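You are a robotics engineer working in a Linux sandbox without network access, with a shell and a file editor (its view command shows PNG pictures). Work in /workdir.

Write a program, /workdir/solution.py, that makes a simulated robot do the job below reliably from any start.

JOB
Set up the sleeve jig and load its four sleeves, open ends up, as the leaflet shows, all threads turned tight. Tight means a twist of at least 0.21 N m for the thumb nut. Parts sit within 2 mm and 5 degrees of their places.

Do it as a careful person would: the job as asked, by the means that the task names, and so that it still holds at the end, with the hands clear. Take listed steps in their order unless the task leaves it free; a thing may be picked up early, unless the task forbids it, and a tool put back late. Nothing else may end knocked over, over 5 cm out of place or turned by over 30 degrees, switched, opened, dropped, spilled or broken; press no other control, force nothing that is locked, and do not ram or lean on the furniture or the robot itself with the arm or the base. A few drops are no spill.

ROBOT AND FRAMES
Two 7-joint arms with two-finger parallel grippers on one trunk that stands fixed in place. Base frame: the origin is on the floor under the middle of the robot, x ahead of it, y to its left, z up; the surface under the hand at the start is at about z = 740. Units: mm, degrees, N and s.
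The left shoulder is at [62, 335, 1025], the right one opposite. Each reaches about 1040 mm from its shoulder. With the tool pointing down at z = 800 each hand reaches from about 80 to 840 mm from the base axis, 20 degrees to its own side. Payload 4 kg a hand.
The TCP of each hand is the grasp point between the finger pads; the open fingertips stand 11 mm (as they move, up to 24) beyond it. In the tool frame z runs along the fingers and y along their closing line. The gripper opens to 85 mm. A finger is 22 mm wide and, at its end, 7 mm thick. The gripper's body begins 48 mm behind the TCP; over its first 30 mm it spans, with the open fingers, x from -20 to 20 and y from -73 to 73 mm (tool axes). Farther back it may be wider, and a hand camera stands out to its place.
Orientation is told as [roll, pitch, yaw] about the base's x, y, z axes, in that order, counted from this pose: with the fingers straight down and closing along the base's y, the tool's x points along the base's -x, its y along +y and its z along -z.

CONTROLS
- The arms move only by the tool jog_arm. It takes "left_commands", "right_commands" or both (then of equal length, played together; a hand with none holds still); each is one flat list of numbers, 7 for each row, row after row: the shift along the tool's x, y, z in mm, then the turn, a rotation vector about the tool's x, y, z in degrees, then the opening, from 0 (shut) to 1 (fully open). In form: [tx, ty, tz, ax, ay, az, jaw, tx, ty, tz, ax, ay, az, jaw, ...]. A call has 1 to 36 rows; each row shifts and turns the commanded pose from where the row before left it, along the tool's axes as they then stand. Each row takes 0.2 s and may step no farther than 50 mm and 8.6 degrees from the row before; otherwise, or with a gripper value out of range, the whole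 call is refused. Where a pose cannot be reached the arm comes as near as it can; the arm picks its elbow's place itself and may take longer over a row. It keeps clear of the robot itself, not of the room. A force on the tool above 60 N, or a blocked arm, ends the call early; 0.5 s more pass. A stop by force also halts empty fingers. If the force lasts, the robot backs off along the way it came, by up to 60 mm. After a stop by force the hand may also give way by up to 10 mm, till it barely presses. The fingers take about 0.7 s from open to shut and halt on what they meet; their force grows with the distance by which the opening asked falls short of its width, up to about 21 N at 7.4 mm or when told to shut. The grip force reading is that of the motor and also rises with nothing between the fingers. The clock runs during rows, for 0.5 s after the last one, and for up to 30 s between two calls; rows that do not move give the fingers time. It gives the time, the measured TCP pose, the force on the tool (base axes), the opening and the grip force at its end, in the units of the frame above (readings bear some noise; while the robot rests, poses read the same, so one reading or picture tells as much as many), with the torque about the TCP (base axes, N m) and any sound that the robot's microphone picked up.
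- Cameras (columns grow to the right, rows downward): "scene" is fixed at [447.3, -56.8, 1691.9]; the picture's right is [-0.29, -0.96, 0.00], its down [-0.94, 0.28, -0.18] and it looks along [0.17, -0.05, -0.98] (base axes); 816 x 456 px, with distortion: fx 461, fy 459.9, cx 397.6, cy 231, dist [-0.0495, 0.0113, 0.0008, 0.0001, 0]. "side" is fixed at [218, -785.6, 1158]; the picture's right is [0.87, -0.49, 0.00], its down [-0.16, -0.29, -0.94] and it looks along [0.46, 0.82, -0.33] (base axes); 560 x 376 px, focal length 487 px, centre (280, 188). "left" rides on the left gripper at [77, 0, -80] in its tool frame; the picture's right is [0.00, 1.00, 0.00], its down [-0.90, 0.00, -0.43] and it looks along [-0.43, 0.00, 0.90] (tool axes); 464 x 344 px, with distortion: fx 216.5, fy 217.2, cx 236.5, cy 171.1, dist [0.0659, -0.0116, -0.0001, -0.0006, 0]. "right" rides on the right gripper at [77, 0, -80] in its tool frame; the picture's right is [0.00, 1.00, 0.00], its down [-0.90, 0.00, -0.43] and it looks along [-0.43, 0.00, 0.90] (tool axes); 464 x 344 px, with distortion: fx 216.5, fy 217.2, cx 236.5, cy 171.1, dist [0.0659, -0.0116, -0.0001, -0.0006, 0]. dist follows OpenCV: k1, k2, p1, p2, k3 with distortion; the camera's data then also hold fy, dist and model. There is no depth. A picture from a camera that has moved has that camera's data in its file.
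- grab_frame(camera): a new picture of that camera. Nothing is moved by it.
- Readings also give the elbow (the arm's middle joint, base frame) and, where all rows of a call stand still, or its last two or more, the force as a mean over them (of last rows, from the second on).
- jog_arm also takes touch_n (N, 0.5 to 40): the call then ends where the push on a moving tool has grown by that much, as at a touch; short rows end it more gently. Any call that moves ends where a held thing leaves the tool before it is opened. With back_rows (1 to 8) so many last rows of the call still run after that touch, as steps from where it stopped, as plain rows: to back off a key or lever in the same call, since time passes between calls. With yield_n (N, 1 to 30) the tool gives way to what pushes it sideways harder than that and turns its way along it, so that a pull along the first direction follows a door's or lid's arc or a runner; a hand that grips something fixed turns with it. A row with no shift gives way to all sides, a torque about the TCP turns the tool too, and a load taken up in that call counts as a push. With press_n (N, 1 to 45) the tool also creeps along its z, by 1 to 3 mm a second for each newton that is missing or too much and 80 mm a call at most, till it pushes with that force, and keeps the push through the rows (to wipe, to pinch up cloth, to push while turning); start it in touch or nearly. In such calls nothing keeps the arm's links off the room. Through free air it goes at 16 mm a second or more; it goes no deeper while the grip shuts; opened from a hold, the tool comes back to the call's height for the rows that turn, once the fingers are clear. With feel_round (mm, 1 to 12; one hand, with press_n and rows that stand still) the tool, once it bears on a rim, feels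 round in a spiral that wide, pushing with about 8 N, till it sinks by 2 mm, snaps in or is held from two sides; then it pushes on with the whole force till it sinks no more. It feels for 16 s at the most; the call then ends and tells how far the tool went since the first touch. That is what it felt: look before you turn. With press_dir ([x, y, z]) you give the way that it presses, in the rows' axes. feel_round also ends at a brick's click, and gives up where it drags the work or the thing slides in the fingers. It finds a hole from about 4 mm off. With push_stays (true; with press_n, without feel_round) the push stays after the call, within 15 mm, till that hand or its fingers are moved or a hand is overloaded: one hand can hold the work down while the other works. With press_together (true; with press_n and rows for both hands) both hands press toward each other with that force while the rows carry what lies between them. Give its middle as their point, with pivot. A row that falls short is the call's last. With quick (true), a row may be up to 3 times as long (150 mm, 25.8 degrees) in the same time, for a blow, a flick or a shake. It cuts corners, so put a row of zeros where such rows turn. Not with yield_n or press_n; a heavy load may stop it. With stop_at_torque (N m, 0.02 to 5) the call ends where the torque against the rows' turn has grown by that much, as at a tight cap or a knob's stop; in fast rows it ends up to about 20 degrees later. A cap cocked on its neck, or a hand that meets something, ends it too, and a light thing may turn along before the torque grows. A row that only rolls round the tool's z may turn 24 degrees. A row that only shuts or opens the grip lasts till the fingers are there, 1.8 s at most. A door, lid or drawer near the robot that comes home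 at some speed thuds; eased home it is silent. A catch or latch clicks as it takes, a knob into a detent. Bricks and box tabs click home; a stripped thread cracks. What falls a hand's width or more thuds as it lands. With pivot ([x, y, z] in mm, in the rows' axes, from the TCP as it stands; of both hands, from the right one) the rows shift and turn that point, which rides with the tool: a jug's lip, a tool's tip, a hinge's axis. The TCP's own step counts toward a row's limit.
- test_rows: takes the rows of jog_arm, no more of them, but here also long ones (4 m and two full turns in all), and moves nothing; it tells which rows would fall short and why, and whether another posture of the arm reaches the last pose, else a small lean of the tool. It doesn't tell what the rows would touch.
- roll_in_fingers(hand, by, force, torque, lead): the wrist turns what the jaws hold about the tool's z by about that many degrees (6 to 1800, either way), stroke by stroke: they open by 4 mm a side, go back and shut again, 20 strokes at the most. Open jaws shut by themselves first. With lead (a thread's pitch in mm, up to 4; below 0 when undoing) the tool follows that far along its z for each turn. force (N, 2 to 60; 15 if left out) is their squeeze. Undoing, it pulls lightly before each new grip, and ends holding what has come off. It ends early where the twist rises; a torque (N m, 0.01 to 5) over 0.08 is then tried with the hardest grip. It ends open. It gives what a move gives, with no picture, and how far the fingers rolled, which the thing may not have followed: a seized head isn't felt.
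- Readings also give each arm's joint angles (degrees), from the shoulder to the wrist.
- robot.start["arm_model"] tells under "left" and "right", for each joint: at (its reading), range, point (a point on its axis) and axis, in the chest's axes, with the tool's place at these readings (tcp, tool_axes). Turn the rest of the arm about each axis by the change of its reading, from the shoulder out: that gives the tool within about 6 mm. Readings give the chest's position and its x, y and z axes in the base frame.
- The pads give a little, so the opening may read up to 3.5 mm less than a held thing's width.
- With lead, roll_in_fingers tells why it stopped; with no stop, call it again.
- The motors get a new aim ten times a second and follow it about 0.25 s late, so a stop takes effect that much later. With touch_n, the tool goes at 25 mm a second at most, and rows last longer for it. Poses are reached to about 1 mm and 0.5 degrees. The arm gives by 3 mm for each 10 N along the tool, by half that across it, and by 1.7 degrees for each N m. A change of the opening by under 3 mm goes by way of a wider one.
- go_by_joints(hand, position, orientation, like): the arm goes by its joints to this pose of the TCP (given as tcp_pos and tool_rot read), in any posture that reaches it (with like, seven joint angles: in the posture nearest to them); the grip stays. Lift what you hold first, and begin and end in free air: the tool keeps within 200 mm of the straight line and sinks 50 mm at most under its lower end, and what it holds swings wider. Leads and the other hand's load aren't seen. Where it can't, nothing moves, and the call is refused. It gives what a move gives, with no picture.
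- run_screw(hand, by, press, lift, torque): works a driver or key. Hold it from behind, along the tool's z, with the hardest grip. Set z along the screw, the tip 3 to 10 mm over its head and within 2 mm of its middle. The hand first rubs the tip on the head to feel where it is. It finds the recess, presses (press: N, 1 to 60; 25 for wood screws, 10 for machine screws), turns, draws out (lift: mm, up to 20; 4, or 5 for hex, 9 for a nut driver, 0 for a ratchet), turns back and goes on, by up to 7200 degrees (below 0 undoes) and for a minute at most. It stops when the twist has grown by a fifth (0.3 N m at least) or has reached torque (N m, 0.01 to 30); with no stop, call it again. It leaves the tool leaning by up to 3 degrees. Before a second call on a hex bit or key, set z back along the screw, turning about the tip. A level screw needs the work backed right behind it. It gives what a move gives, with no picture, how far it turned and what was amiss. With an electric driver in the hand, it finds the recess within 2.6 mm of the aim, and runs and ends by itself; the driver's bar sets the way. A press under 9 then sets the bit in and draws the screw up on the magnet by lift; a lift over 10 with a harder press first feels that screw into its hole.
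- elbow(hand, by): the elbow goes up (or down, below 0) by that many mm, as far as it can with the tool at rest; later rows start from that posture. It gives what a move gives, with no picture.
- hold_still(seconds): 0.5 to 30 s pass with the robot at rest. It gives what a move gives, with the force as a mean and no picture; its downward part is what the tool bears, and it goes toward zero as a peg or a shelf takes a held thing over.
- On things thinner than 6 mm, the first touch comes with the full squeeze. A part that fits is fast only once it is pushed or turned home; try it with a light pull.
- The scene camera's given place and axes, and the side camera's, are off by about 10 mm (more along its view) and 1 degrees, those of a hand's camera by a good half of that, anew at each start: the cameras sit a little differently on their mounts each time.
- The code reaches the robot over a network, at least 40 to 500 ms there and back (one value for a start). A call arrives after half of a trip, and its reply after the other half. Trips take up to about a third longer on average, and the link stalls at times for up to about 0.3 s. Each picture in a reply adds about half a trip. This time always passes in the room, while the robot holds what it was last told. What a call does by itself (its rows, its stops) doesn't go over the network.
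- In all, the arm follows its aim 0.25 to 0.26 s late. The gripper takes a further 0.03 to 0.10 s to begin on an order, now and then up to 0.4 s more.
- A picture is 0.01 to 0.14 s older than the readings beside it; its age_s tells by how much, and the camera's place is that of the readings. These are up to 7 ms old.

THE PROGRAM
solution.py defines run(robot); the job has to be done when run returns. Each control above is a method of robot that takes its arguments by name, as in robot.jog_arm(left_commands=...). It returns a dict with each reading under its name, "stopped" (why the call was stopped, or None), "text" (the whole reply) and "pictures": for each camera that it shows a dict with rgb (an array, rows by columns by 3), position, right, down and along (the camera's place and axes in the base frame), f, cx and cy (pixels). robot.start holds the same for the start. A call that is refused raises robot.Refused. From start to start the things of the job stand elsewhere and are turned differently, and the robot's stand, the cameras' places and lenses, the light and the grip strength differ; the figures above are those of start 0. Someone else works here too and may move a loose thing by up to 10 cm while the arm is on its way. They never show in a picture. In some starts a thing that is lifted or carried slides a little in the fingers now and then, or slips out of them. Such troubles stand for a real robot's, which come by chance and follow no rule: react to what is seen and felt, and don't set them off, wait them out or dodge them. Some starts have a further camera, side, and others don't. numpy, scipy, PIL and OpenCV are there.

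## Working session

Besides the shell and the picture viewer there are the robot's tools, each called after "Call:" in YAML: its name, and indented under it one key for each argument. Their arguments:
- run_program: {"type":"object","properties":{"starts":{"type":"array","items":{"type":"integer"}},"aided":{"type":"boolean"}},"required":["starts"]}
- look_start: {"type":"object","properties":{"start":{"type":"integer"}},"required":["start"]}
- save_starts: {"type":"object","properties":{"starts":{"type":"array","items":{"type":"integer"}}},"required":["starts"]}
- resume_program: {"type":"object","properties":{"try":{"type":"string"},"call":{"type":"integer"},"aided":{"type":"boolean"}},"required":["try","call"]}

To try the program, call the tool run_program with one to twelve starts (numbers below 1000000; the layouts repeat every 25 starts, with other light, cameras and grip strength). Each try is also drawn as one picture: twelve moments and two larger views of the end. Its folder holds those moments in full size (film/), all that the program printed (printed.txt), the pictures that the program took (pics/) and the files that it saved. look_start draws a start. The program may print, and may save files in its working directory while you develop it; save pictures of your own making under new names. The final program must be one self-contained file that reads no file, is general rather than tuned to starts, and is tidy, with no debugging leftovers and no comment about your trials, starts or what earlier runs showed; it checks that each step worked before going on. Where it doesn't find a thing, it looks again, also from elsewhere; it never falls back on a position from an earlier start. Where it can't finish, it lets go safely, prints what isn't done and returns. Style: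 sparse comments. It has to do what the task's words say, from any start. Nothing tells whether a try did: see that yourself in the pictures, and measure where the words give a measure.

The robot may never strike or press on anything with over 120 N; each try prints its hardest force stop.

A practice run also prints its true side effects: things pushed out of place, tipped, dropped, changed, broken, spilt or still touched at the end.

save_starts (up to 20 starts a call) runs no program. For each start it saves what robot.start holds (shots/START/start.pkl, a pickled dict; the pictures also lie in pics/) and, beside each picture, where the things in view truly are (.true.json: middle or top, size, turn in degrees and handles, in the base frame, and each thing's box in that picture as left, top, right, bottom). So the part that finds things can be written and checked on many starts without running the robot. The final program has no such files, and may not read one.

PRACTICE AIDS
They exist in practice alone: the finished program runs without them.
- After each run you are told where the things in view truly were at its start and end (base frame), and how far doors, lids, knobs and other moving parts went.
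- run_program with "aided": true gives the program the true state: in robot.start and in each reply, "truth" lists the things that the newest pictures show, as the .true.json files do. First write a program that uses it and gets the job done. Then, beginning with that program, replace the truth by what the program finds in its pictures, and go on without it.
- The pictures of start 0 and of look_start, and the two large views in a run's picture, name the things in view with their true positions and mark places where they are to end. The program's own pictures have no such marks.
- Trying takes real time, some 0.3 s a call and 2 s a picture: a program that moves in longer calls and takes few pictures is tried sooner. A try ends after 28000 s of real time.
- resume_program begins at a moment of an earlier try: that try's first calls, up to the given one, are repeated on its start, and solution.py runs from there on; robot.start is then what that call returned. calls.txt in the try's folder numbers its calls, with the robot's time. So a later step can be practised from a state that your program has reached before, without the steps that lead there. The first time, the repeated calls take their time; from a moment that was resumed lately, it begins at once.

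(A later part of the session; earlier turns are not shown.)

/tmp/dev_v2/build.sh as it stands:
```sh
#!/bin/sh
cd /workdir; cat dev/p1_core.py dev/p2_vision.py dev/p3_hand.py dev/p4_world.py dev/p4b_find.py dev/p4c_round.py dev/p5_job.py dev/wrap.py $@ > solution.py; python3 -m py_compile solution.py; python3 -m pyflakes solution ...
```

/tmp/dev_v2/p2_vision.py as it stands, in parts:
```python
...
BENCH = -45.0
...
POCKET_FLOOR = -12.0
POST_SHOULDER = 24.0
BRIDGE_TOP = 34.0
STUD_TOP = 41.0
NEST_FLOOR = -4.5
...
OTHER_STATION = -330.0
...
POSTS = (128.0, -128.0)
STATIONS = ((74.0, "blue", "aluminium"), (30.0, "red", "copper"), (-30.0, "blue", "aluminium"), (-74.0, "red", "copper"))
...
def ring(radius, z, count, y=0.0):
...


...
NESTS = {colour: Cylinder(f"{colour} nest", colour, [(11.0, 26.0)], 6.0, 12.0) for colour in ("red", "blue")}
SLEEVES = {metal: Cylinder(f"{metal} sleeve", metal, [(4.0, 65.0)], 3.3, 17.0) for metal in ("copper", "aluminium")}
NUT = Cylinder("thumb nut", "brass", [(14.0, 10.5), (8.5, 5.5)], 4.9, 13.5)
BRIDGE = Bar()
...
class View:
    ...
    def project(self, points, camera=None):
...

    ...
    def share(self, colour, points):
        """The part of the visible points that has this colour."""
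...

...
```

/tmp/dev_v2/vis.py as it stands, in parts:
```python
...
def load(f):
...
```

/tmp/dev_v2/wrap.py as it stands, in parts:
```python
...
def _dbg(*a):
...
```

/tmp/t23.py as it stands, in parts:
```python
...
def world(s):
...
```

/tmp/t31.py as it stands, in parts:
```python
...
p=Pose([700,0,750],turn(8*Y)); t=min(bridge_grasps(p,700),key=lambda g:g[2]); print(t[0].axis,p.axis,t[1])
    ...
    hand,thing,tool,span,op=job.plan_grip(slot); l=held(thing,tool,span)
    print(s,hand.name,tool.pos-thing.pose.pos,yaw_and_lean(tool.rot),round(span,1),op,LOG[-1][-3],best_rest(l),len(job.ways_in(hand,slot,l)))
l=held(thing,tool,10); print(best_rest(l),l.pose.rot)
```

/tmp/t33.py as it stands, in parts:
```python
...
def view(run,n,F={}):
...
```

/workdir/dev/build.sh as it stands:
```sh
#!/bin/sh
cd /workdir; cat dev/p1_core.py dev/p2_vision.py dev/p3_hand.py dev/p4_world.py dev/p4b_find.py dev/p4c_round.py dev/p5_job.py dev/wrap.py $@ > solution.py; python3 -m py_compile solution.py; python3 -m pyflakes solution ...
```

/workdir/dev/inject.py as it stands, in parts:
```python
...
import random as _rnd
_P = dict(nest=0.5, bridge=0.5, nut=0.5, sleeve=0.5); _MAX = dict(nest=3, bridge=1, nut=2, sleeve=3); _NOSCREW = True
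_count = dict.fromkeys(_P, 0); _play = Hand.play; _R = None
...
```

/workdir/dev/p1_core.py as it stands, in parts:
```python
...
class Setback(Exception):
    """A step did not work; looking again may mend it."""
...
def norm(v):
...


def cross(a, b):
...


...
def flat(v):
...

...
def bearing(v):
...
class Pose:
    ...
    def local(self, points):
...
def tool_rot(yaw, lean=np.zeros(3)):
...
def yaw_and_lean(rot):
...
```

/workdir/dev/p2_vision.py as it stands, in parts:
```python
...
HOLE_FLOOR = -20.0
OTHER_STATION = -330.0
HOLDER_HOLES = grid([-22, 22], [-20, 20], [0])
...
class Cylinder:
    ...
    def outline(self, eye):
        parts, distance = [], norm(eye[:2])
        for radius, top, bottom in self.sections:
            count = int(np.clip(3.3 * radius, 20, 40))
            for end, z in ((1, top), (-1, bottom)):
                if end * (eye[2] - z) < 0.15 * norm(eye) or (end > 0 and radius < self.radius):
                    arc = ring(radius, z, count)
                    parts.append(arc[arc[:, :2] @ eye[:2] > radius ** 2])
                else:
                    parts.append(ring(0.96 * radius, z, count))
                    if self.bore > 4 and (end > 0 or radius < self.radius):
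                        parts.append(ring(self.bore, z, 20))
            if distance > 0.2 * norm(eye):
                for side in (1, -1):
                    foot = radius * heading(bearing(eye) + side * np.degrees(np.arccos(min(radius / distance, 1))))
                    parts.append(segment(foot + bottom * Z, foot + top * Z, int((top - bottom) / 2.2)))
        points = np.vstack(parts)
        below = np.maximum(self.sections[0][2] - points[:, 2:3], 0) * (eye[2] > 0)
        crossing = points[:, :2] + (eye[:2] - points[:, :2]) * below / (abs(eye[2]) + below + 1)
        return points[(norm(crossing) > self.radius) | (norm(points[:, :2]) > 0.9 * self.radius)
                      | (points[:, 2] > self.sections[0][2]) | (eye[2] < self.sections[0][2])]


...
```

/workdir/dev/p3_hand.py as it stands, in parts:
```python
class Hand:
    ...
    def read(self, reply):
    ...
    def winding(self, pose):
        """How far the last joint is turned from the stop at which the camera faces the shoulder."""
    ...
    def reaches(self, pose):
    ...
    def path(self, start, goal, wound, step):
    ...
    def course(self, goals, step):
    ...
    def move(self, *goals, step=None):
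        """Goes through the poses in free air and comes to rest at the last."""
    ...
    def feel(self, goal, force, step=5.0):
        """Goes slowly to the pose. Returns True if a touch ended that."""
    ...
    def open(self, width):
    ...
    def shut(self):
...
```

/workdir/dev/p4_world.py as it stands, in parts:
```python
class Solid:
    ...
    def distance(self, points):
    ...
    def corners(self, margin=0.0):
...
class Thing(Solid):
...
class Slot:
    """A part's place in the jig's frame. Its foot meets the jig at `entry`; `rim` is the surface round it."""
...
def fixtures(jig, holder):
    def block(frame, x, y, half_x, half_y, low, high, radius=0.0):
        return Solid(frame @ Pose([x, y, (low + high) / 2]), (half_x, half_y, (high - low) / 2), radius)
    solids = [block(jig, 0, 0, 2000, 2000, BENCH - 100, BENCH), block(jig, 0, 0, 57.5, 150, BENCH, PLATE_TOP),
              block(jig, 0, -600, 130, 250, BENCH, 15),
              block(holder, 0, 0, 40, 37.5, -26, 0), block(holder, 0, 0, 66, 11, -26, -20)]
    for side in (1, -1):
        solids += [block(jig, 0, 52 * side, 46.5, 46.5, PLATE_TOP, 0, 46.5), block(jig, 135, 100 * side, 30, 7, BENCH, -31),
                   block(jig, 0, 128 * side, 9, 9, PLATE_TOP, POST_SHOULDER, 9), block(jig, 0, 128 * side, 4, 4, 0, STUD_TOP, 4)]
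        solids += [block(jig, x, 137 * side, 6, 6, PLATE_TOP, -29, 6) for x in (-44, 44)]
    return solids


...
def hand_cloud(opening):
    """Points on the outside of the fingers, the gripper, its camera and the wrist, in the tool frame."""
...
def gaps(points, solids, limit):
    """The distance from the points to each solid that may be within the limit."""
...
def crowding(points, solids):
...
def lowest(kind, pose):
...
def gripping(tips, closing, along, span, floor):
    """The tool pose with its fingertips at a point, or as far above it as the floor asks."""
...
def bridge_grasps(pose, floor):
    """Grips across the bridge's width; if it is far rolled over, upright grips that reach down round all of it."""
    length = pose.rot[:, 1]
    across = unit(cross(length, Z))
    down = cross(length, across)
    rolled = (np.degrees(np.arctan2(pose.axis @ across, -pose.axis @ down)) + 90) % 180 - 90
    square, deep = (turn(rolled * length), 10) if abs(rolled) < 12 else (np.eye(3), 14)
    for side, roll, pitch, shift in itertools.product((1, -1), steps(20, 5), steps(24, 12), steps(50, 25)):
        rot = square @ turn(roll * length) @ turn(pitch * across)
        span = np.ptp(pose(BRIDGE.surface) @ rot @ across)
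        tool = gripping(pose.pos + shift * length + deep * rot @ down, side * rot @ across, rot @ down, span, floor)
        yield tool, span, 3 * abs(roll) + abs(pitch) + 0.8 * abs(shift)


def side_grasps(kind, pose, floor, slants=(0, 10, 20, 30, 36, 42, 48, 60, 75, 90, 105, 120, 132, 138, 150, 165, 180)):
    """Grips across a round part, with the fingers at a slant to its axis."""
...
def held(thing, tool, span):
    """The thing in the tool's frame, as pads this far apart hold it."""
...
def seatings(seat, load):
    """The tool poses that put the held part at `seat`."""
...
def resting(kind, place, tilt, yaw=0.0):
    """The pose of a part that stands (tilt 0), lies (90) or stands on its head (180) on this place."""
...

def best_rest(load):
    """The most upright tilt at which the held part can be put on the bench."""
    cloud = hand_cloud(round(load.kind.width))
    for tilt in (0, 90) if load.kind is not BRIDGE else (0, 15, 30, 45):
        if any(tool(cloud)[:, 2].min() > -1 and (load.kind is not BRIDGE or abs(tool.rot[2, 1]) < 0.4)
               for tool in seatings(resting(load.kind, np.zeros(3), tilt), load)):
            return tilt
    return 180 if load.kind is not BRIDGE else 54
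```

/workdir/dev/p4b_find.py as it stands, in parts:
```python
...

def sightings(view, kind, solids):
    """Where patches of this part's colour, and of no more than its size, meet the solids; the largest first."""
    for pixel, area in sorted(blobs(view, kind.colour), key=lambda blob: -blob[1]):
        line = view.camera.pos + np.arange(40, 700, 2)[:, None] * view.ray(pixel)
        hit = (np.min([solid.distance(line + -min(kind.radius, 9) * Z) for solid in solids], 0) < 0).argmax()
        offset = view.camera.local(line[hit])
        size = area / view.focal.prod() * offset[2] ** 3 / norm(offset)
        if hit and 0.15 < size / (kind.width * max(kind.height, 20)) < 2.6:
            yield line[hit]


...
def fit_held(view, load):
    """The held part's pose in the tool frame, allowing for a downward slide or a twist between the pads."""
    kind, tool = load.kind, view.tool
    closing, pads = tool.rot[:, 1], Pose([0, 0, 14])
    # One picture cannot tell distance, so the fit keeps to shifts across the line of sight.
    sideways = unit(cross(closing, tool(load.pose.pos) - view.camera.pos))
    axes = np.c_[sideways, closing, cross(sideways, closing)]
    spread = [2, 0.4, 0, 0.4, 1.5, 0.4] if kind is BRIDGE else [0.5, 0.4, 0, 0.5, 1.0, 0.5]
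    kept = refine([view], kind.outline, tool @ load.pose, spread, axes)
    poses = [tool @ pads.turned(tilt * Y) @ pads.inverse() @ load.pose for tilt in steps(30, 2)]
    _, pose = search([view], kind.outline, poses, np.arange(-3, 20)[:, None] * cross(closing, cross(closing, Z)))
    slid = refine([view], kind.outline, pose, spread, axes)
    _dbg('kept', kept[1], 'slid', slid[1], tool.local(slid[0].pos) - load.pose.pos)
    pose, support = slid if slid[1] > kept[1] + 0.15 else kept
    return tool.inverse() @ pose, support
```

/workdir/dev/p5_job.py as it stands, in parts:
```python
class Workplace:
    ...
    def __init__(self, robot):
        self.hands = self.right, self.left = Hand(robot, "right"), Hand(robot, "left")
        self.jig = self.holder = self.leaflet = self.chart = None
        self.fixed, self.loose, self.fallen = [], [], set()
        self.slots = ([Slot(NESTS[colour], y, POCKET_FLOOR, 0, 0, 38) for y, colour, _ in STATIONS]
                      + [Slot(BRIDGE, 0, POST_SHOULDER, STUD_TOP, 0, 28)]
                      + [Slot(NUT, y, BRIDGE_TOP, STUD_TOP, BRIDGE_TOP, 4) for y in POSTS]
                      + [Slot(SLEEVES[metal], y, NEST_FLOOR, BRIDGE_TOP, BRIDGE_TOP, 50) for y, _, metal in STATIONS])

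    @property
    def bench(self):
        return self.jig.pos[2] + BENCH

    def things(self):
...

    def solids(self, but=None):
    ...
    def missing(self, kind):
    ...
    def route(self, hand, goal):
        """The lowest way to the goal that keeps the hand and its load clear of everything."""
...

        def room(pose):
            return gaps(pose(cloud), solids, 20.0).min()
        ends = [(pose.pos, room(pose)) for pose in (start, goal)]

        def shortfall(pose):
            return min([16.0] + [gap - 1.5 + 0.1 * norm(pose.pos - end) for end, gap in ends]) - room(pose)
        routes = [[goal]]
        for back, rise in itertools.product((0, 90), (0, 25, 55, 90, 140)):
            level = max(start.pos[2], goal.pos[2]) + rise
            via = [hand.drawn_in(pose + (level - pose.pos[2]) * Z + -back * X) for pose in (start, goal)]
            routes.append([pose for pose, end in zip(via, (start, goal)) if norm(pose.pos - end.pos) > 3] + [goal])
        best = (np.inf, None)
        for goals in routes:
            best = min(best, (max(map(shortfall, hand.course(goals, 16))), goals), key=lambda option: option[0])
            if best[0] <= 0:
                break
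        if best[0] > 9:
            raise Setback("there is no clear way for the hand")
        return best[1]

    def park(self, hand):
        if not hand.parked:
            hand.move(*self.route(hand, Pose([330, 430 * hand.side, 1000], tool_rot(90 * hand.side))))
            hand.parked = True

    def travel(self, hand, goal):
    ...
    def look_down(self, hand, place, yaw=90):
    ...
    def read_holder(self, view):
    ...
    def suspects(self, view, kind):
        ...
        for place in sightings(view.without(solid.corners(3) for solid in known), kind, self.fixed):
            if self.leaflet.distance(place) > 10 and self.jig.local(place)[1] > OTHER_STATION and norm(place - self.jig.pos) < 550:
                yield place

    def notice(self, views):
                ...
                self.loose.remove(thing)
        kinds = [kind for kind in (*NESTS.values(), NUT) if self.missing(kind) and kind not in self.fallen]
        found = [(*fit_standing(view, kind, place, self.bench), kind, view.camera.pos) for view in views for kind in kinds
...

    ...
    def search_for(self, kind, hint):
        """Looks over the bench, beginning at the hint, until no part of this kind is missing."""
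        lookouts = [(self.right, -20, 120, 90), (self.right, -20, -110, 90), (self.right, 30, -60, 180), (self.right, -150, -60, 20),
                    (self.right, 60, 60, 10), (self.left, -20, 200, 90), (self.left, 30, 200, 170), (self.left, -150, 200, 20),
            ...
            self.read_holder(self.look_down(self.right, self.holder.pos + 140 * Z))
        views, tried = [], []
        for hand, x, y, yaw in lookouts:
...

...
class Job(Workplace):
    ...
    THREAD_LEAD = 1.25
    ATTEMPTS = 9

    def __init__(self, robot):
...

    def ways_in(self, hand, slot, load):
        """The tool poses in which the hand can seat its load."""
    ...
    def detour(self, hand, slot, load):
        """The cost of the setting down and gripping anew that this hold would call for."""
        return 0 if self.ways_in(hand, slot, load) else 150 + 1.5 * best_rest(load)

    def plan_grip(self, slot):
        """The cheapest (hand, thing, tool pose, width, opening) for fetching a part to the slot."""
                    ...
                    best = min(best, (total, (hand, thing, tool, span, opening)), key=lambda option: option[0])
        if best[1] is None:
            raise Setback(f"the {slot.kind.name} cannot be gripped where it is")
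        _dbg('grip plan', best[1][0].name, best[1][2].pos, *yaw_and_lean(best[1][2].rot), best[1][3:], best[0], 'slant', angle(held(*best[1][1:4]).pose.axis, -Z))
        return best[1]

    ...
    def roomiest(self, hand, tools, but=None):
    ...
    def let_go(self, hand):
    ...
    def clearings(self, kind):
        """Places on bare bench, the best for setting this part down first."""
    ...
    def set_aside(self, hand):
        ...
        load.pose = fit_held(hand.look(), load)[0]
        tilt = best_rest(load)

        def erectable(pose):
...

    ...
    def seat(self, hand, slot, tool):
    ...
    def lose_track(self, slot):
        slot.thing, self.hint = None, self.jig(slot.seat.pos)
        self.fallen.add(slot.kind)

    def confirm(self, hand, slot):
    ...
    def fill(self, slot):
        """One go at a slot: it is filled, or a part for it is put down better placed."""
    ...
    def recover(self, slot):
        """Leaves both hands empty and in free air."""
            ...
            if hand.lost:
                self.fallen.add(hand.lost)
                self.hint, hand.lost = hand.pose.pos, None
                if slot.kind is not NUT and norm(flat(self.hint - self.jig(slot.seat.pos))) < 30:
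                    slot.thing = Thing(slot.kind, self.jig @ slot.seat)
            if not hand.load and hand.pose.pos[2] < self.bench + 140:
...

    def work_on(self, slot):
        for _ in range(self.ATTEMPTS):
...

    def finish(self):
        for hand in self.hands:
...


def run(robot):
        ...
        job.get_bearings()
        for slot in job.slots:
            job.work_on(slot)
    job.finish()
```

View /tmp/m.png

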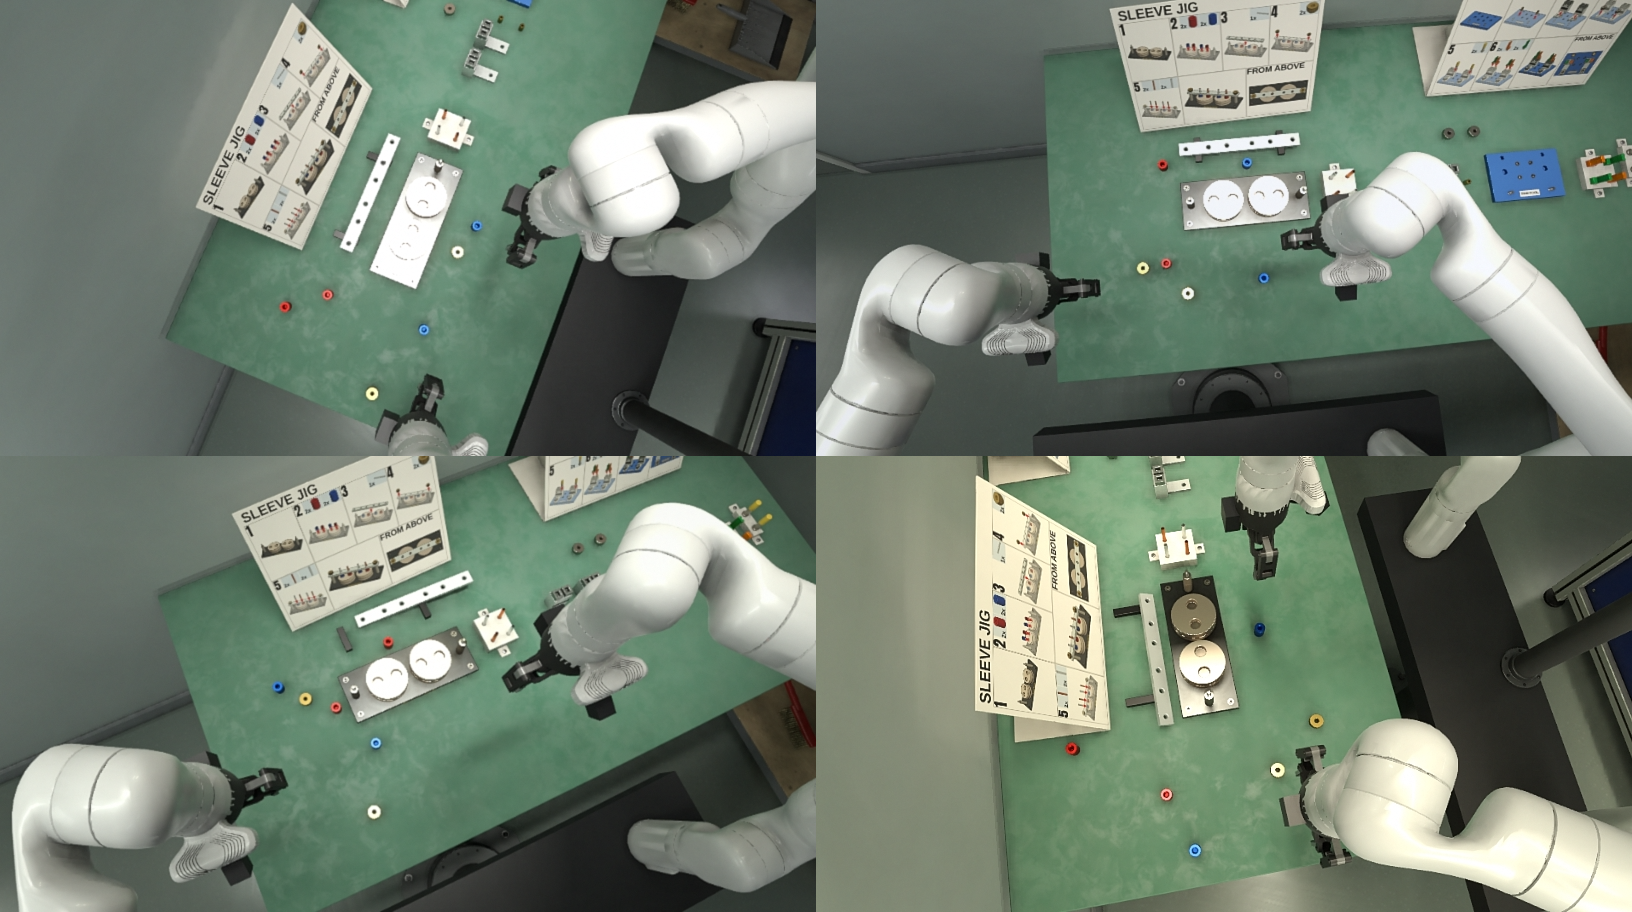

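```bash
cd /workdir; python3 - <<'EOF'
def sub(f,a,b):
    s=open('dev/'+f).read(); assert s.count(a)==1,(f,a,s.count(a)); open('dev/'+f,'w').write(s.replace(a,b))
def between(f,a,b,new):
    s=open('dev/'+f).read(); i=s.index(a); j=s.index(b,i) if b else len(s); open('dev/'+f,'w').write(s[:i]+new+s[j:])
# chamfers
sub('p2_vision.py','arc = ring(radius, z, count)','arc = ring(radius, z - 0.15 * end * self.radius ** 0.5, count)')
sub('p2_vision.py','OTHER_STATION = -330.0','OTHER_STATION = -368.0')
sub('p4_world.py','block(jig, 0, -600, 130, 250, BENCH, 15)','block(jig, 30, OTHER_STATION - 300, 102, 300, BENCH, 15)')
between('p4_world.py','def best_rest',None,'''def headroom(tool, opening):
    """How high the fingertips are, or the rest of the hand less a margin if that is lower."""
    cloud = hand_cloud(round(opening + 9))
    return (tool(cloud)[:, 2] - 5 * (cloud[:, 2] < -40)).min()


def best_rest(load, room):
    """The most upright tilt at which the held part can be put on the bench with this much headroom."""
    for tilt in (0, 90) if load.kind is not BRIDGE else (0, 15, 30, 45):
        if any(headroom(tool, load.kind.width) > room and (load.kind is not BRIDGE or abs(tool.rot[2, 1]) < 0.4)
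               for tool in seatings(resting(load.kind, np.zeros(3), tilt), load)):
            return tilt
    return 180 if load.kind is not BRIDGE else 54
''')
sub('p4b_find.py','''    pose, support = slid if slid[1] > kept[1] + 0.15 else kept
''','''    shift = norm(view.project(slid[0](kind.surface)) - view.project(kept[0](kind.surface))).max()
    pose, support = slid if slid[1] > kept[1] + 0.15 and shift > 3 else kept
''')
f='p5_job.py'
sub(f,"self.fixed, self.loose, self.fallen = [], [], set()","self.fixed, self.loose = [], []\n        self.upset = False")
between(f,"        def room(pose):","    def park",'''        def room(pose):
            return gaps(pose(cloud), solids, 20.0).min()
        ends = [(pose.pos, room(pose)) for pose in (start, goal)]

        def shortfall(pose):
            return min([11.0 if hand.load else 16.0] + [gap - 1.5 + 0.1 * norm(pose.pos - end) for end, gap in ends]) - room(pose)
        best = (np.inf, None)
        for back, rise, swerve in itertools.product((0, 90), (0, 15, 35, 55, 90, 140), (0, -85, 85) if hand.load else (0,)):
            first, last = (pose + (max(start.pos[2], goal.pos[2]) + rise - pose.pos[2]) * Z + -back * X for pose in (start, goal))
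            via = [start, *map(hand.drawn_in, (first, last + swerve * X, last)), goal]
            goals = [pose for before, pose in zip(via, via[1:-1]) if min(norm(pose.pos - p.pos) for p in (before, goal)) > 3]
            for goals in [[goal]] * (best[1] is None) + [goals + [goal]]:
                worst = -np.inf
                for pose in hand.course(goals, 16):
                    worst = max(worst, shortfall(pose)) if worst < best[0] else worst
                best = min(best, (worst, goals), key=lambda option: option[0])
                if best[0] <= 0:
                    return goals
        if best[0] > 9:
            raise Setback("there is no clear way for the hand")
        return best[1]

''')
sub(f,'''            if self.leaflet.distance(place) > 10 and self.jig.local(place)[1] > OTHER_STATION and norm(place - self.jig.pos) < 550:
                yield place
''','''            on_bench = self.fixed[1].distance(place) < 110 or view.share("bench", place + ring(45, 0, 24)[:, :3]) > 0.3
            if on_bench and min(solid.distance(place) for solid in (self.leaflet, self.fixed[2], self.fixed[-1])) > 3:
                yield place
''')
sub(f,"if self.missing(kind) and kind not in self.fallen]","if self.missing(kind) and not self.upset]")
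between(f,"        lookouts = [","        views, tried",'''        lookouts = [(self.right, -20, 120, 90), (self.right, -20, -110, 90), (self.right, -120, -380, 60), (self.right, 30, -60, 180),
                    (self.right, -150, -60, 20), (self.right, 60, 60, 10), (self.right, 40, -280, 0), (self.left, -20, 200, 90),
                    (self.left, 30, 200, 170), (self.left, -150, 200, 20), (self.left, -20, 0, 90), (self.left, 60, 300, 10)]
        if hint is not None:
            x, y, _ = self.jig.local(hint)
            hand = min(self.hands, key=lambda hand: hand.parked)
            lookouts[:0] = [(hand, min(x, 60), y, 90), (hand, min(x, 60), y, 200)]
        if kind in SLEEVES.values():
            self.read_holder(self.look_down(self.right, self.holder.pos + 140 * Z))
''')
sub(f,"150 + 1.5 * best_rest(load)","150 + 1.5 * best_rest(load, 1.0)")
between(f,"        tilt = best_rest(load)\n","    def sight",'''        tilt = best_rest(load, -6.0)

        def erectable(pose):
            return any(hand.reaches(tool) and hand.reaches(tool + -self.APPROACH * tool.axis) and tool.rot[2, 0] > 0
                       for tool, _, _ in side_grasps(kind, pose, self.bench + 1, (42,)) if abs(tool.rot[2, 1]) < 0.1)
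        for place in self.clearings(kind)[:40]:
            spots = [resting(kind, place, tilt, yaw) for yaw in range(0, 360, 180 if kind is BRIDGE else 20 if tilt == 90 else 360)]
            tools = [(tool, self.bench + 1 - headroom(tool, hand.opening))
                     for spot in spots if tilt != 90 or erectable(spot) for tool in seatings(spot, load)]
            tool = self.roomiest(hand, [tool + max(lift, 0) * Z for tool, lift in tools if lift < 7.5 and hand.reaches(tool)])
            if tool:
                _dbg('set aside', tilt, place, *yaw_and_lean(tool.rot))
                self.travel(hand, tool + 22 * Z)
                hand.feel(tool + -4 * Z, 2.5, 3)
                pose = tool @ load.pose
                self.let_go(hand)
                self.loose.append(Thing(kind, resting(kind, place, 0) if kind is BRIDGE else pose + (self.bench - lowest(kind, pose)) * Z))
                return
        raise Setback(f"there is no room to set the {kind.name} down")

    def dislodge(self, thing):
        """Sets the shut fingertips on a part that cannot be gripped and draws it into the open."""
        body, cloud = thing.pose(thing.kind.surface), hand_cloud(0)
        walls = [solid for solid in self.solids(thing) if solid.corners()[:, 2].max() > body[:, 2].min() + 4]
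        top, best = flat(thing.pose.pos) + body[:, 2].max() * Z, (np.inf, None)
        for way in map(heading, range(0, 360, 20)):
            rooms = [gaps(body + step * way, walls, 25.0).min() for step in (0, 6, 15, 28, 45)]
            if min(rooms) < min(rooms[0], 0) - 1:
                continue
            for hand, yaw, lean, offset in itertools.product(self.hands, range(0, 360, 45), (0, 25), (-3, 3, 9)):
                rot = tool_rot(bearing(way) + yaw, lean * cross(Z, way))
                tool = gripping(top + offset * way, rot[:, 1], rot[:, 2], 0, top[2])
                cost = lean + 2 * abs(offset + 3) + 12 * hand.parked - 2 * sum(rooms)
                if cost < best[0] and hand.reaches(tool) and hand.reaches(tool + 45 * way):
                    cost += crowding(np.vstack([tool(cloud) + step for step in (20 * Z, 0, 20 * way, 45 * way)]), self.solids(thing))
                    best = min(best, (cost, (hand, tool, way)), key=lambda option: option[0])
        self.loose.remove(thing)
        self.hint, self.upset = thing.pose.pos, True
        if best[1]:
            hand, tool, way = best[1]
            _dbg('dislodge', hand.name, tool.pos, *yaw_and_lean(tool.rot), way, best[0])
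            hand.shut()
            self.travel(hand, tool + 25 * Z)
            hand.feel(tool + -3 * Z, 2, 3)
            hand.move(hand.aim + -1.2 * Z)
            hand.feel(hand.aim + 45 * way, 14)
            hand.move(hand.aim + 40 * Z, step=20)

''')
sub(f,'''        if best[1] is None:
            raise Setback(f"the {slot.kind.name} cannot be gripped where it is")
''','''        if best[1] is None:
            self.dislodge(next(thing for thing in self.loose if thing.kind is slot.kind))
            raise Setback(f"the {slot.kind.name} could not be gripped where it was")
''')
sub(f,'''        slot.thing, self.hint = None, self.jig(slot.seat.pos)
        self.fallen.add(slot.kind)
''','''        slot.thing, self.hint, self.upset = None, self.jig(slot.seat.pos), True
''')
sub(f,'''                self.fallen.add(hand.lost)
                self.hint, hand.lost = hand.pose.pos, None
                if slot.kind is not NUT and norm(flat(self.hint - self.jig(slot.seat.pos))) < 30:
''','''                self.hint, self.upset, hand.lost = (self.hint + hand.pose.pos) / 2, True, None
                if slot.kind is not NUT and norm(flat(hand.pose.pos - self.jig(slot.seat.pos))) < 30:
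''')
between(f,"    def work_on","    def finish",'''    def work_on(self, step):
        """Fills the slots of one step of the leaflet, coming back to those that did not work."""
        for _, slot in itertools.product(range(self.ATTEMPTS), step):
            try:
                if not slot.done:
                    _dbg('-----', slot)
                    self.fill(slot)
            except Setback as setback:
                print(f"{slot}: {setback}")
                self.recover(slot)
        if not all(slot.done for slot in step):
            raise Setback("This step could not be finished.")

''')
sub(f,'''        for slot in job.slots:
            job.work_on(slot)
''','''        for step in job.steps:
            job.work_on(step)
''')
between(f,"        self.slots = (","    @property",'''        self.steps = [[Slot(NESTS[colour], y, POCKET_FLOOR, 0, 0, 38) for y, colour, _ in STATIONS],
                      [Slot(BRIDGE, 0, POST_SHOULDER, STUD_TOP, 0, 28)],
                      [Slot(NUT, y, BRIDGE_TOP, STUD_TOP, BRIDGE_TOP, 4) for y in POSTS],
                      [Slot(SLEEVES[metal], y, NEST_FLOOR, BRIDGE_TOP, BRIDGE_TOP, 50) for y, _, metal in STATIONS]]
        self.slots = sum(self.steps, [])

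''')
EOF
grep -n "fallen" dev/*.py; sed -i 's/best_rest(l)/best_rest(l,1)/g' /tmp/t31.py; python3 /tmp/t31.py 8 16
```

```text
[-0.14  0.   -0.99] [0.14 0.   0.99] 29.999999999999886
8 right [  2.98 -28.4   12.99] (np.float64(-84.0), array([23.87,  2.51, -0.  ])) 29.0 47 278.8758625027706 45 0
16 right [-3.2  -0.45 25.15] (np.float64(-82.0), array([  2.09, -14.85,   0.  ])) 31.6 50 214.9165735340678 0 0
54 [[ 0.  1.  0.]
 [-0. -0.  1.]
 [ 1. -0.  0.]]
```

```bash
cd /workdir; python3 - <<'EOF'
def sub(f,a,b):
    s=open('dev/'+f).read(); assert s.count(a)==1,(f,a,s.count(a)); open('dev/'+f,'w').write(s.replace(a,b))
f='p5_job.py'
sub(f,"150 + 1.5 * best_rest(load, 1.0)","150 if slot.kind is BRIDGE else 150 + 1.5 * best_rest(load, 1.0)")
sub(f,"for _, slot in itertools.product(range(self.ATTEMPTS), step):","for _, slot, _ in itertools.product(range(self.ROUNDS), step, range(self.ATTEMPTS)):")
sub(f,"    ATTEMPTS = 9\n","    ROUNDS, ATTEMPTS = 3, 4\n")
EOF
python3 /tmp/t31.py 8 18; cat > /tmp/t35.py <<'EOF'
import sys; sys.path.insert(0,'/tmp')
from t23 import *
for s in map(int,sys.argv[1:]):
    job=world(s)
    for slot in job.slots:
        hand,thing,tool,span,op=job.plan_grip(slot)
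        hand.load=held(thing,tool,span); hand.aim=tool+40*Z; hand.opening=span; hand.jaw=0; job.loose.remove(thing); hand.last_joint=165-hand.winding(tool)
        for h in job.hands: h.parked=h is not hand
        w=job.roomiest(hand,job.ways_in(hand,slot,hand.load))
        if w:
            t=time.time(); r=job.route(hand,w+(slot.depth+14)*Z)
            print(s,slot,[job.jig.local((p@hand.load.pose).pos).round() for p in [hand.aim]+r],round(time.time()-t,1)); hand.aim=w
        slot.thing=Thing(slot.kind,job.jig@slot.seat); hand.load=None
EOF
python3 /tmp/t35.py 0 8 | sed 's/array//g'
```

```text
[-0.14  0.   -0.99] [0.14 0.   0.99] 29.999999999999886
8 right [  2.98 -28.4   12.99] (np.float64(-84.0), array([23.87,  2.51, -0.  ])) 29.0 47 211.3758625027706 45 0
18 right [ 0.   -1.78 13.84] (np.float64(-90.0), array([12., -0.,  0.])) 30.9 42 232.49538207694744 30 0
54 [[-0.21  0.98  0.  ]
 [ 0.    0.    1.  ]
 [ 0.98  0.21 -0.  ]]
0 blue nest 74 mm left of the middle [([89., 60.,  8.]), ([89., 60., 27.]), ([ 0., 74., 27.])] 0.2
0 red nest 30 mm left of the middle [([-22., 189.,   8.]), ([-22., 189.,  27.]), ([-85.,  30.,  27.]), ([ 0., 30., 27.])] 0.3
0 blue nest 30 mm right of the middle [([178.,  12.,   8.]), ([178.,  12.,  27.]), ([  0., -30.,  27.])] 0.3
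0 red nest 74 mm right of the middle [([126., 213.,   8.]), ([126., 213.,  27.]), ([ 85., -74.,  27.]), ([  0., -74.,  27.])] 0.5
0 guide bridge [([135.,   0.,  14.]), ([132.,  -1.,  60.]), ([ 0.,  0., 60.])] 0.2
0 thumb nut 128 mm left of the middle [([ -5., 284.,   3.]), ([ -9., 281.,  63.]), ([  0., 128.,  63.])] 0.1
0 thumb nut 128 mm right of the middle [([-192.,   46.,    3.]), ([-192.,   46.,   63.]), ([   0., -128.,   63.])] 0.2
0 aluminium sleeve 74 mm left of the middle [([  32., -205.,   33.]), ([  32., -205.,   80.]), ([85., 74., 80.]), ([ 0., 74., 80.])] 0.7
0 copper sleeve 30 mm left of the middle [([ -12., -205.,   33.]), ([ -12., -205.,   80.]), ([-85.,  30.,  80.]), ([ 0., 30., 80.])] 0.6
0 aluminium sleeve 30 mm right of the middle [([ -12., -245.,   33.]), ([ -12., -245.,   80.]), ([-85., -30.,  80.]), ([  0., -30.,  80.])] 0.5
0 copper sleeve 74 mm right of the middle [([  32., -245.,   33.]), ([  32., -245.,   80.]), ([-85., -74.,  80.]), ([  0., -74.,  80.])] 0.5
8 blue nest 74 mm left of the middle [([  9., 233.,   8.]), ([  9., 233.,  27.]), ([-85.,  74.,  27.]), ([ 0., 74., 27.])] 0.3
8 red nest 30 mm left of the middle [([-78., 341.,   8.]), ([-78., 341.,  27.]), ([-85.,  30.,  27.]), ([ 0., 30., 27.])] 0.4
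8 blue nest 30 mm right of the middle [([-137.,   98.,    8.]), ([-137.,   98.,   27.]), ([  0., -30.,  27.])] 0.2
8 red nest 74 mm right of the middle [([-202.,  165.,    8.]), ([-202.,  165.,   27.]), ([-85., -74.,  27.]), ([  0., -74.,  27.])] 0.4
8 aluminium sleeve 74 mm left of the middle [([  32., -205.,   33.]), ([  32., -205.,   80.]), ([56., 64., 80.]), ([ 0., 74., 80.])] 0.7
8 copper sleeve 30 mm left of the middle [([ -12., -205.,   33.]), ([ -12., -205.,   80.]), ([-85.,  30.,  80.]), ([ 0., 30., 80.])] 0.6
8 aluminium sleeve 30 mm right of the middle [([ -12., -245.,   33.]), ([ -12., -245.,   80.]), ([-85., -30.,  80.]), ([  0., -30.,  80.])] 0.6
8 copper sleeve 74 mm right of the middle [([  32., -245.,   33.]), ([  32., -245.,   80.]), ([-85., -74.,  80.]), ([  0., -74.,  80.])] 0.5
```

```bash
cd /workdir; python3 - <<'EOF'
def sub(f,a,b):
    s=open('dev/'+f).read(); assert s.count(a)==1,(f,a,s.count(a)); open('dev/'+f,'w').write(s.replace(a,b))
sub('p4_world.py','3 * abs(roll) + abs(pitch) + 0.8 * abs(shift)','3 * abs(roll) + (1 + abs(rolled) / 12) * abs(pitch) + 0.8 * abs(shift)')
sub('inject.py',"_P = dict(nest=0.5, bridge=0.5, nut=0.5, sleeve=0.5); _MAX = dict(nest=3, bridge=1, nut=2, sleeve=3)","_P = dict(nest=0.35, bridge=0.4, nut=0.5, sleeve=0.6); _MAX = dict(nest=2, bridge=1, nut=2, sleeve=3)")
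open('dev/inject.py','a').write('''
def _work_on(self, step):
    for slot in step:
        for _ in range(8):
            try:
                if not slot.done:
                    _dbg('-----', slot)
                    self.fill(slot)
            except Setback as setback:
                print(f"{slot}: {setback}")
                self.recover(slot)
                if 'was found' in str(setback): break
Job.work_on = _work_on
''')
EOF
python3 /tmp/t31.py 8; sh dev/build.sh dev/inject.py
```

```text
[-0.14  0.   -0.99] [0.14 0.   0.99] 29.999999999999886
8 right [  1.86 -24.94  12.57] (np.float64(-84.0), array([ 0.52, -4.97,  0.  ])) 30.0 48 223.38095378956675 45 0
54 [[ 0.  1.  0.]
 [-0.  0.  1.]
 [ 1. -0.  0.]]
```

Call:
run_program:
  starts: [58,41]
  aided: true

```text
start 58: the program ran to its end; ended at 987 s after 425 calls; force stops 0; side effects: lf nut0 on the floor; picture: runs/012_start58/film.png
truly, at the start (base frame, mm): blue nest middle [664.0, 63.0, 753.0], turned 175.0 degrees; aluminium sleeve middle [643.0, -415.0, 778.0], turned 90.0 degrees; red nest middle [577.0, 171.0, 753.0], turned -76.0 degrees; copper sleeve middle [643.0, -375.0, 778.0], turned 90.0 degrees; blue nest middle [518.0, -72.0, 753.0], turned 46.0 degrees; aluminium sleeve middle [687.0, -375.0, 778.0], turned 90.0 degrees; red nest middle [453.0, -5.0, 753.0], turned 70.0 degrees; copper sleeve middle [687.0, -415.0, 778.0], turned 90.0 degrees; guide bridge middle [753.0, -84.0, 754.0], turned -84.0 degrees; thumb nut middle [835.0, -196.0, 748.0], turned -103.0 degrees; thumb nut middle [522.0, 211.0, 748.0], turned -117.0 degrees
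truly, at the end (base frame, mm): blue nest middle [655.0, -96.0, 786.0], turned 159.0 degrees; aluminium sleeve middle [655.0, -200.0, 814.0], turned -136.0 degrees; red nest middle [655.0, -140.0, 786.0], turned -107.0 degrees; copper sleeve middle [655.0, -140.0, 814.0], turned 105.0 degrees; blue nest middle [655.0, -200.0, 786.0], turned 31.0 degrees; aluminium sleeve middle [655.0, -96.0, 813.0], turned 120.0 degrees; red nest middle [655.0, -244.0, 786.0], turned 39.0 degrees; copper sleeve middle [655.0, -244.0, 813.0], turned 106.0 degrees; guide bridge middle [656.0, -171.0, 814.0], turned -90.0 degrees; thumb nut middle [-40.0, 241.0, 8.0], turned 25.0 degrees; thumb nut middle [655.0, -42.0, 833.0], turned -147.0 degrees; gripper body middle [648.0, -565.0, 769.0], turned -90.0 degrees
cted aluminium sleeve [508.3 -60.4 743.4] [492.1 -58.1 742.3] [-1.   0.2 -0. ] 0.26 truth-est [-1.1  0.1  1.7] tilt 90 yaw -104.0
[364 857] ends [np.float64(-0.25362277030944824), np.float64(0.13416209816932678)]
[366 861] ends [np.float64(0.012880284146096762), np.float64(0.13416209816932678)]
[368 869] ends [np.float64(0.012880284146096762), np.float64(0.16536208388197)]
[368 869] rests [492.1 -58.1 742.3] [ 1.  -0.2  0. ] truth-est [-1.1  0.1  1.7] tilt 90 yaw -104.0
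[368 869] grip plan right [492.1 -58.1 756.2] -103.86 [-0.1 -0.6  0. ] (65.0, 83) 443.19 slant 90.0
[370 877] examined aluminium sleeve [490.8 -56.4 742.3] [ 1.  -0.2  0. ] 0.76 0.58 truth-est [ 0.2 -1.6  1.7] tilt 90 yaw -104.0
[376 887] kept 0.42 slid 0.44 [-0.4  0.  -3.3]
[376 887] set aside 90 [491.   -2.3 740.1] -130.0 [-0. -0.  0.]
[380 896] ----- aluminium sleeve 30 mm right of the middle
[380 896] grip plan right [516.  -23.3 765.8] -40.0 [27.  32.2 -0. ] (8.0, 26) 107.8 slant 48.0
[382 904] examined aluminium sleeve [490.5  -2.  744.1] [ 0.7 -0.7  0. ] 0.47 0.61 truth-est [ 1.5  1.  -0.1] tilt 90 yaw -130.0
[392 922] kept 0.62 slid 0.77 [-0.3 -0.4  1.8]
[392 922] held aluminium sleeve [-0.3 -0.4  1.8] [ 0.1 -4.  -0.1] 0.77 truth-est [-0.8  0.8  0.5] tilt 180 yaw -137.0 jig [ 0.2 -0.1  0. ] -0.1 0.61
[398 932] gap -0.65 [-0.2  0.5  1.3]
[401 936] seated? aluminium sleeve 30 mm right of the middle [-0.  -0.1  0.2] 0.77 1.0 truth-est [-0.7  0.7 -0.3] tilt 180 yaw -136.0
[401 936] ----- copper sleeve 74 mm right of the middle
[401 936] grip plan right [ 686.9 -415.5  817.9] -75.0 [ 0.  0. -0.] (8.0, 26) 76.12 slant 0.0
[403 941] examined copper sleeve [ 686.8 -415.5  778.6] [-0.  0.  1.] 0.65 0.74 truth-est [ 0.2  0.5 -0.6] tilt 0 yaw 90.0
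[411 956] kept 0.48 slid 0.85 [-3.4 -0.4 13.9]
[411 956] held copper sleeve [-3.4 -0.4 13.9] [ 0.3 -8.8  0. ] 0.85 truth-est [-1.7  3.4 14.1] tilt 0 yaw 105.0 jig [ 0.5 -0.   0. ] -0.11 0.95
[413 961] gap 23.65 [-0.3  0.   0.4]
[414 962] gap 23.65 [-0.1 -0.6  0.7]
[416 965] kept 0.81 slid 0.81 [ 2.7 -0.1  0.1]
[416 965] held copper sleeve [-0.1 -0.2 -0. ] [0.1 0.1 0. ] 0.81 truth-est [ 0.   2.  14.9] tilt 9 yaw 105.0 jig [ 0.4  0.1 -0. ] -0.09 0.94
[418 969] gap 23.38 [ 0.   0.2 -1.3]
[419 971] gap 23.28 [ 0.2 -1.   1.5]
[421 980] gap -3.72 [-0.6 -0.1  3.1]
[424 983] seated? copper sleeve 74 mm right of the middle [0.  0.1 1.6] 0.43 0.78 truth-est [ 0.3  0.5 -1.7] tilt 0 yaw 106.0
Not done: thumb nut 128 mm right of the middle
real time 1238 cpu 142

start 41: the program ran to its end; ended at 1530 s after 611 calls; force stops 0; side effects: none; picture: runs/012_start41/film.png
truly, at the start (base frame, mm): blue nest middle [741.0, 143.0, 753.0], turned 116.0 degrees; aluminium sleeve middle [643.0, -315.0, 778.0], turned 90.0 degrees; red nest middle [559.0, -52.0, 753.0], turned 93.0 degrees; copper sleeve middle [643.0, -275.0, 778.0], turned 90.0 degrees; blue nest middle [664.0, 168.0, 753.0], turned 129.0 degrees; aluminium sleeve middle [687.0, -275.0, 778.0], turned 90.0 degrees; red nest middle [482.0, 61.0, 753.0], turned -105.0 degrees; copper sleeve middle [687.0, -315.0, 778.0], turned 90.0 degrees; guide bridge middle [797.0, -69.0, 759.0], turned -83.0 degrees; thumb nut middle [468.0, 128.0, 748.0], turned -65.0 degrees; thumb nut middle [499.0, -29.0, 748.0], turned 101.0 degrees
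truly, at the end (base frame, mm): blue nest middle [655.0, 4.0, 786.0], turned 63.0 degrees; aluminium sleeve middle [647.0, -234.0, 764.0], turned -9.0 degrees; red nest middle [655.0, -144.0, 786.0], turned 78.0 degrees; copper sleeve middle [492.0, -16.0, 744.0], turned -71.0 degrees; blue nest middle [655.0, -100.0, 786.0], turned -49.0 degrees; aluminium sleeve middle [655.0, 5.0, 813.0], turned 96.0 degrees; red nest middle [655.0, -40.0, 786.0], turned -122.0 degrees; copper sleeve middle [655.0, -41.0, 813.0], turned 120.0 degrees; guide bridge middle [654.0, -70.0, 814.0], turned -90.0 degrees; thumb nut middle [655.0, -198.0, 833.0], turned 46.0 degrees; thumb nut middle [655.0, 58.0, 833.0], turned 132.0 degrees; centring bush middle [595.0, -610.0, 749.0], turned 90.0 degrees; gripper body middle [648.0, -465.0, 769.0], turned -90.0 degrees; gripper body middle [648.0, -545.0, 769.0], turned -90.0 degrees; centring bush middle [650.0, -610.0, 749.0], turned 90.0 degrees
he middle
[551 1374] hole aluminium sleeve 0.19 0.0
[551 1374] hole aluminium sleeve 0.24 0.0
[551 1374] hole aluminium sleeve 0.14 0.0
[551 1374] hole aluminium sleeve 0.16 0.0
[562 1400] inspected copper sleeve [573.1 -52.3 742.2] [574.6 -50.2 742.9] [-0.5 -0.9  0. ] 0.28 truth-est [ 1.4 -0.8  1.1] tilt 90 yaw -27.0
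[562 1400] ends [np.float64(0.07565820217132568), np.float64(0.17127446830272675)]
[564 1405] ends [np.float64(0.3078310130333701), np.float64(0.17127446830272675)]
[567 1416] ends [np.float64(0.3078310130333701), np.float64(0.12091891406813034)]
[567 1416] rests [574.1 -50.3 744.2] [-0.4 -0.9 -0. ] truth-est [ 1.9 -0.7 -0.2] tilt 90 yaw -27.0
[567 1416] grip plan left [567.9 -62.7 767. ] -116.48 [ 26.9 -13.4   0. ] (8.0, 19) 554.96 slant 60.0
[569 1426] examined copper sleeve [574.1 -50.8 744.1] [-0.5 -0.9  0. ] 0.86 0.26 truth-est [ 1.9 -0.2 -0.1] tilt 90 yaw -27.0
[575 1434] kept 0.47 slid 0.49 [ 0.3 -0.3 -0.1]
[575 1434] set aside 90 [490.2 -13.4 740.2] -160.09 [ 10.2 -28.1   0. ]
[579 1444] ----- copper sleeve 74 mm right of the middle
[579 1444] grip plan left [459.5 -24.6 765.9] -160.0 [ 14.4 -39.5   0. ] (8.0, 26) 88.78 slant 48.0
[581 1449] examined copper sleeve [488.5 -14.5 744.1] [-0.9 -0.3  0. ] 0.45 0.03 truth-est [ 2.5  0.5 -0.1] tilt 90 yaw -71.0
copper sleeve 74 mm right of the middle: the copper sleeve is not as it was seen
[583 1452] ----- copper sleeve 74 mm right of the middle
[586 1462] hole aluminium sleeve 0.19 0.0
[586 1462] hole aluminium sleeve 0.17 0.0
[586 1462] hole aluminium sleeve 0.28 0.0
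[586 1462] hole aluminium sleeve 0.15 0.0
[597 1491] inspected copper sleeve [480.7 -15.5 742.4] [489.8 -12.7 744. ] [0.9 0.3 0. ] 0.3 truth-est [ 1.2 -1.3 -0. ] tilt 90 yaw -71.0
[597 1491] ends [np.float64(0.60441654920578), np.float64(-0.18057237565517426)]
[600 1502] ends [np.float64(0.5698037036181528), np.float64(-0.18057237565517426)]
[603 1512] ends [np.float64(0.5698037036181528), np.float64(0.02038810157683421)]
[603 1512] rests [489.8 -12.6 744.2] [0.9 0.3 0. ] truth-est [ 1.2 -1.4 -0.2] tilt 90 yaw -71.0
[603 1512] grip plan left [491.1 -16.2 767.7] 19.47 [14.1  5.  -0. ] (8.0, 14) 383.47 slant 90.0
[605 1517] examined copper sleeve [490.  -14.2 744.2] [ 0.9  0.3 -0. ] 0.5 0.28 truth-est [ 1.   0.2 -0.2] tilt 90 yaw -71.0
copper sleeve 74 mm right of the middle: the fingers missed the copper sleeve
Not done: aluminium sleeve 30 mm right of the middle; copper sleeve 74 mm right of the middle
real time 1811 cpu 284
```

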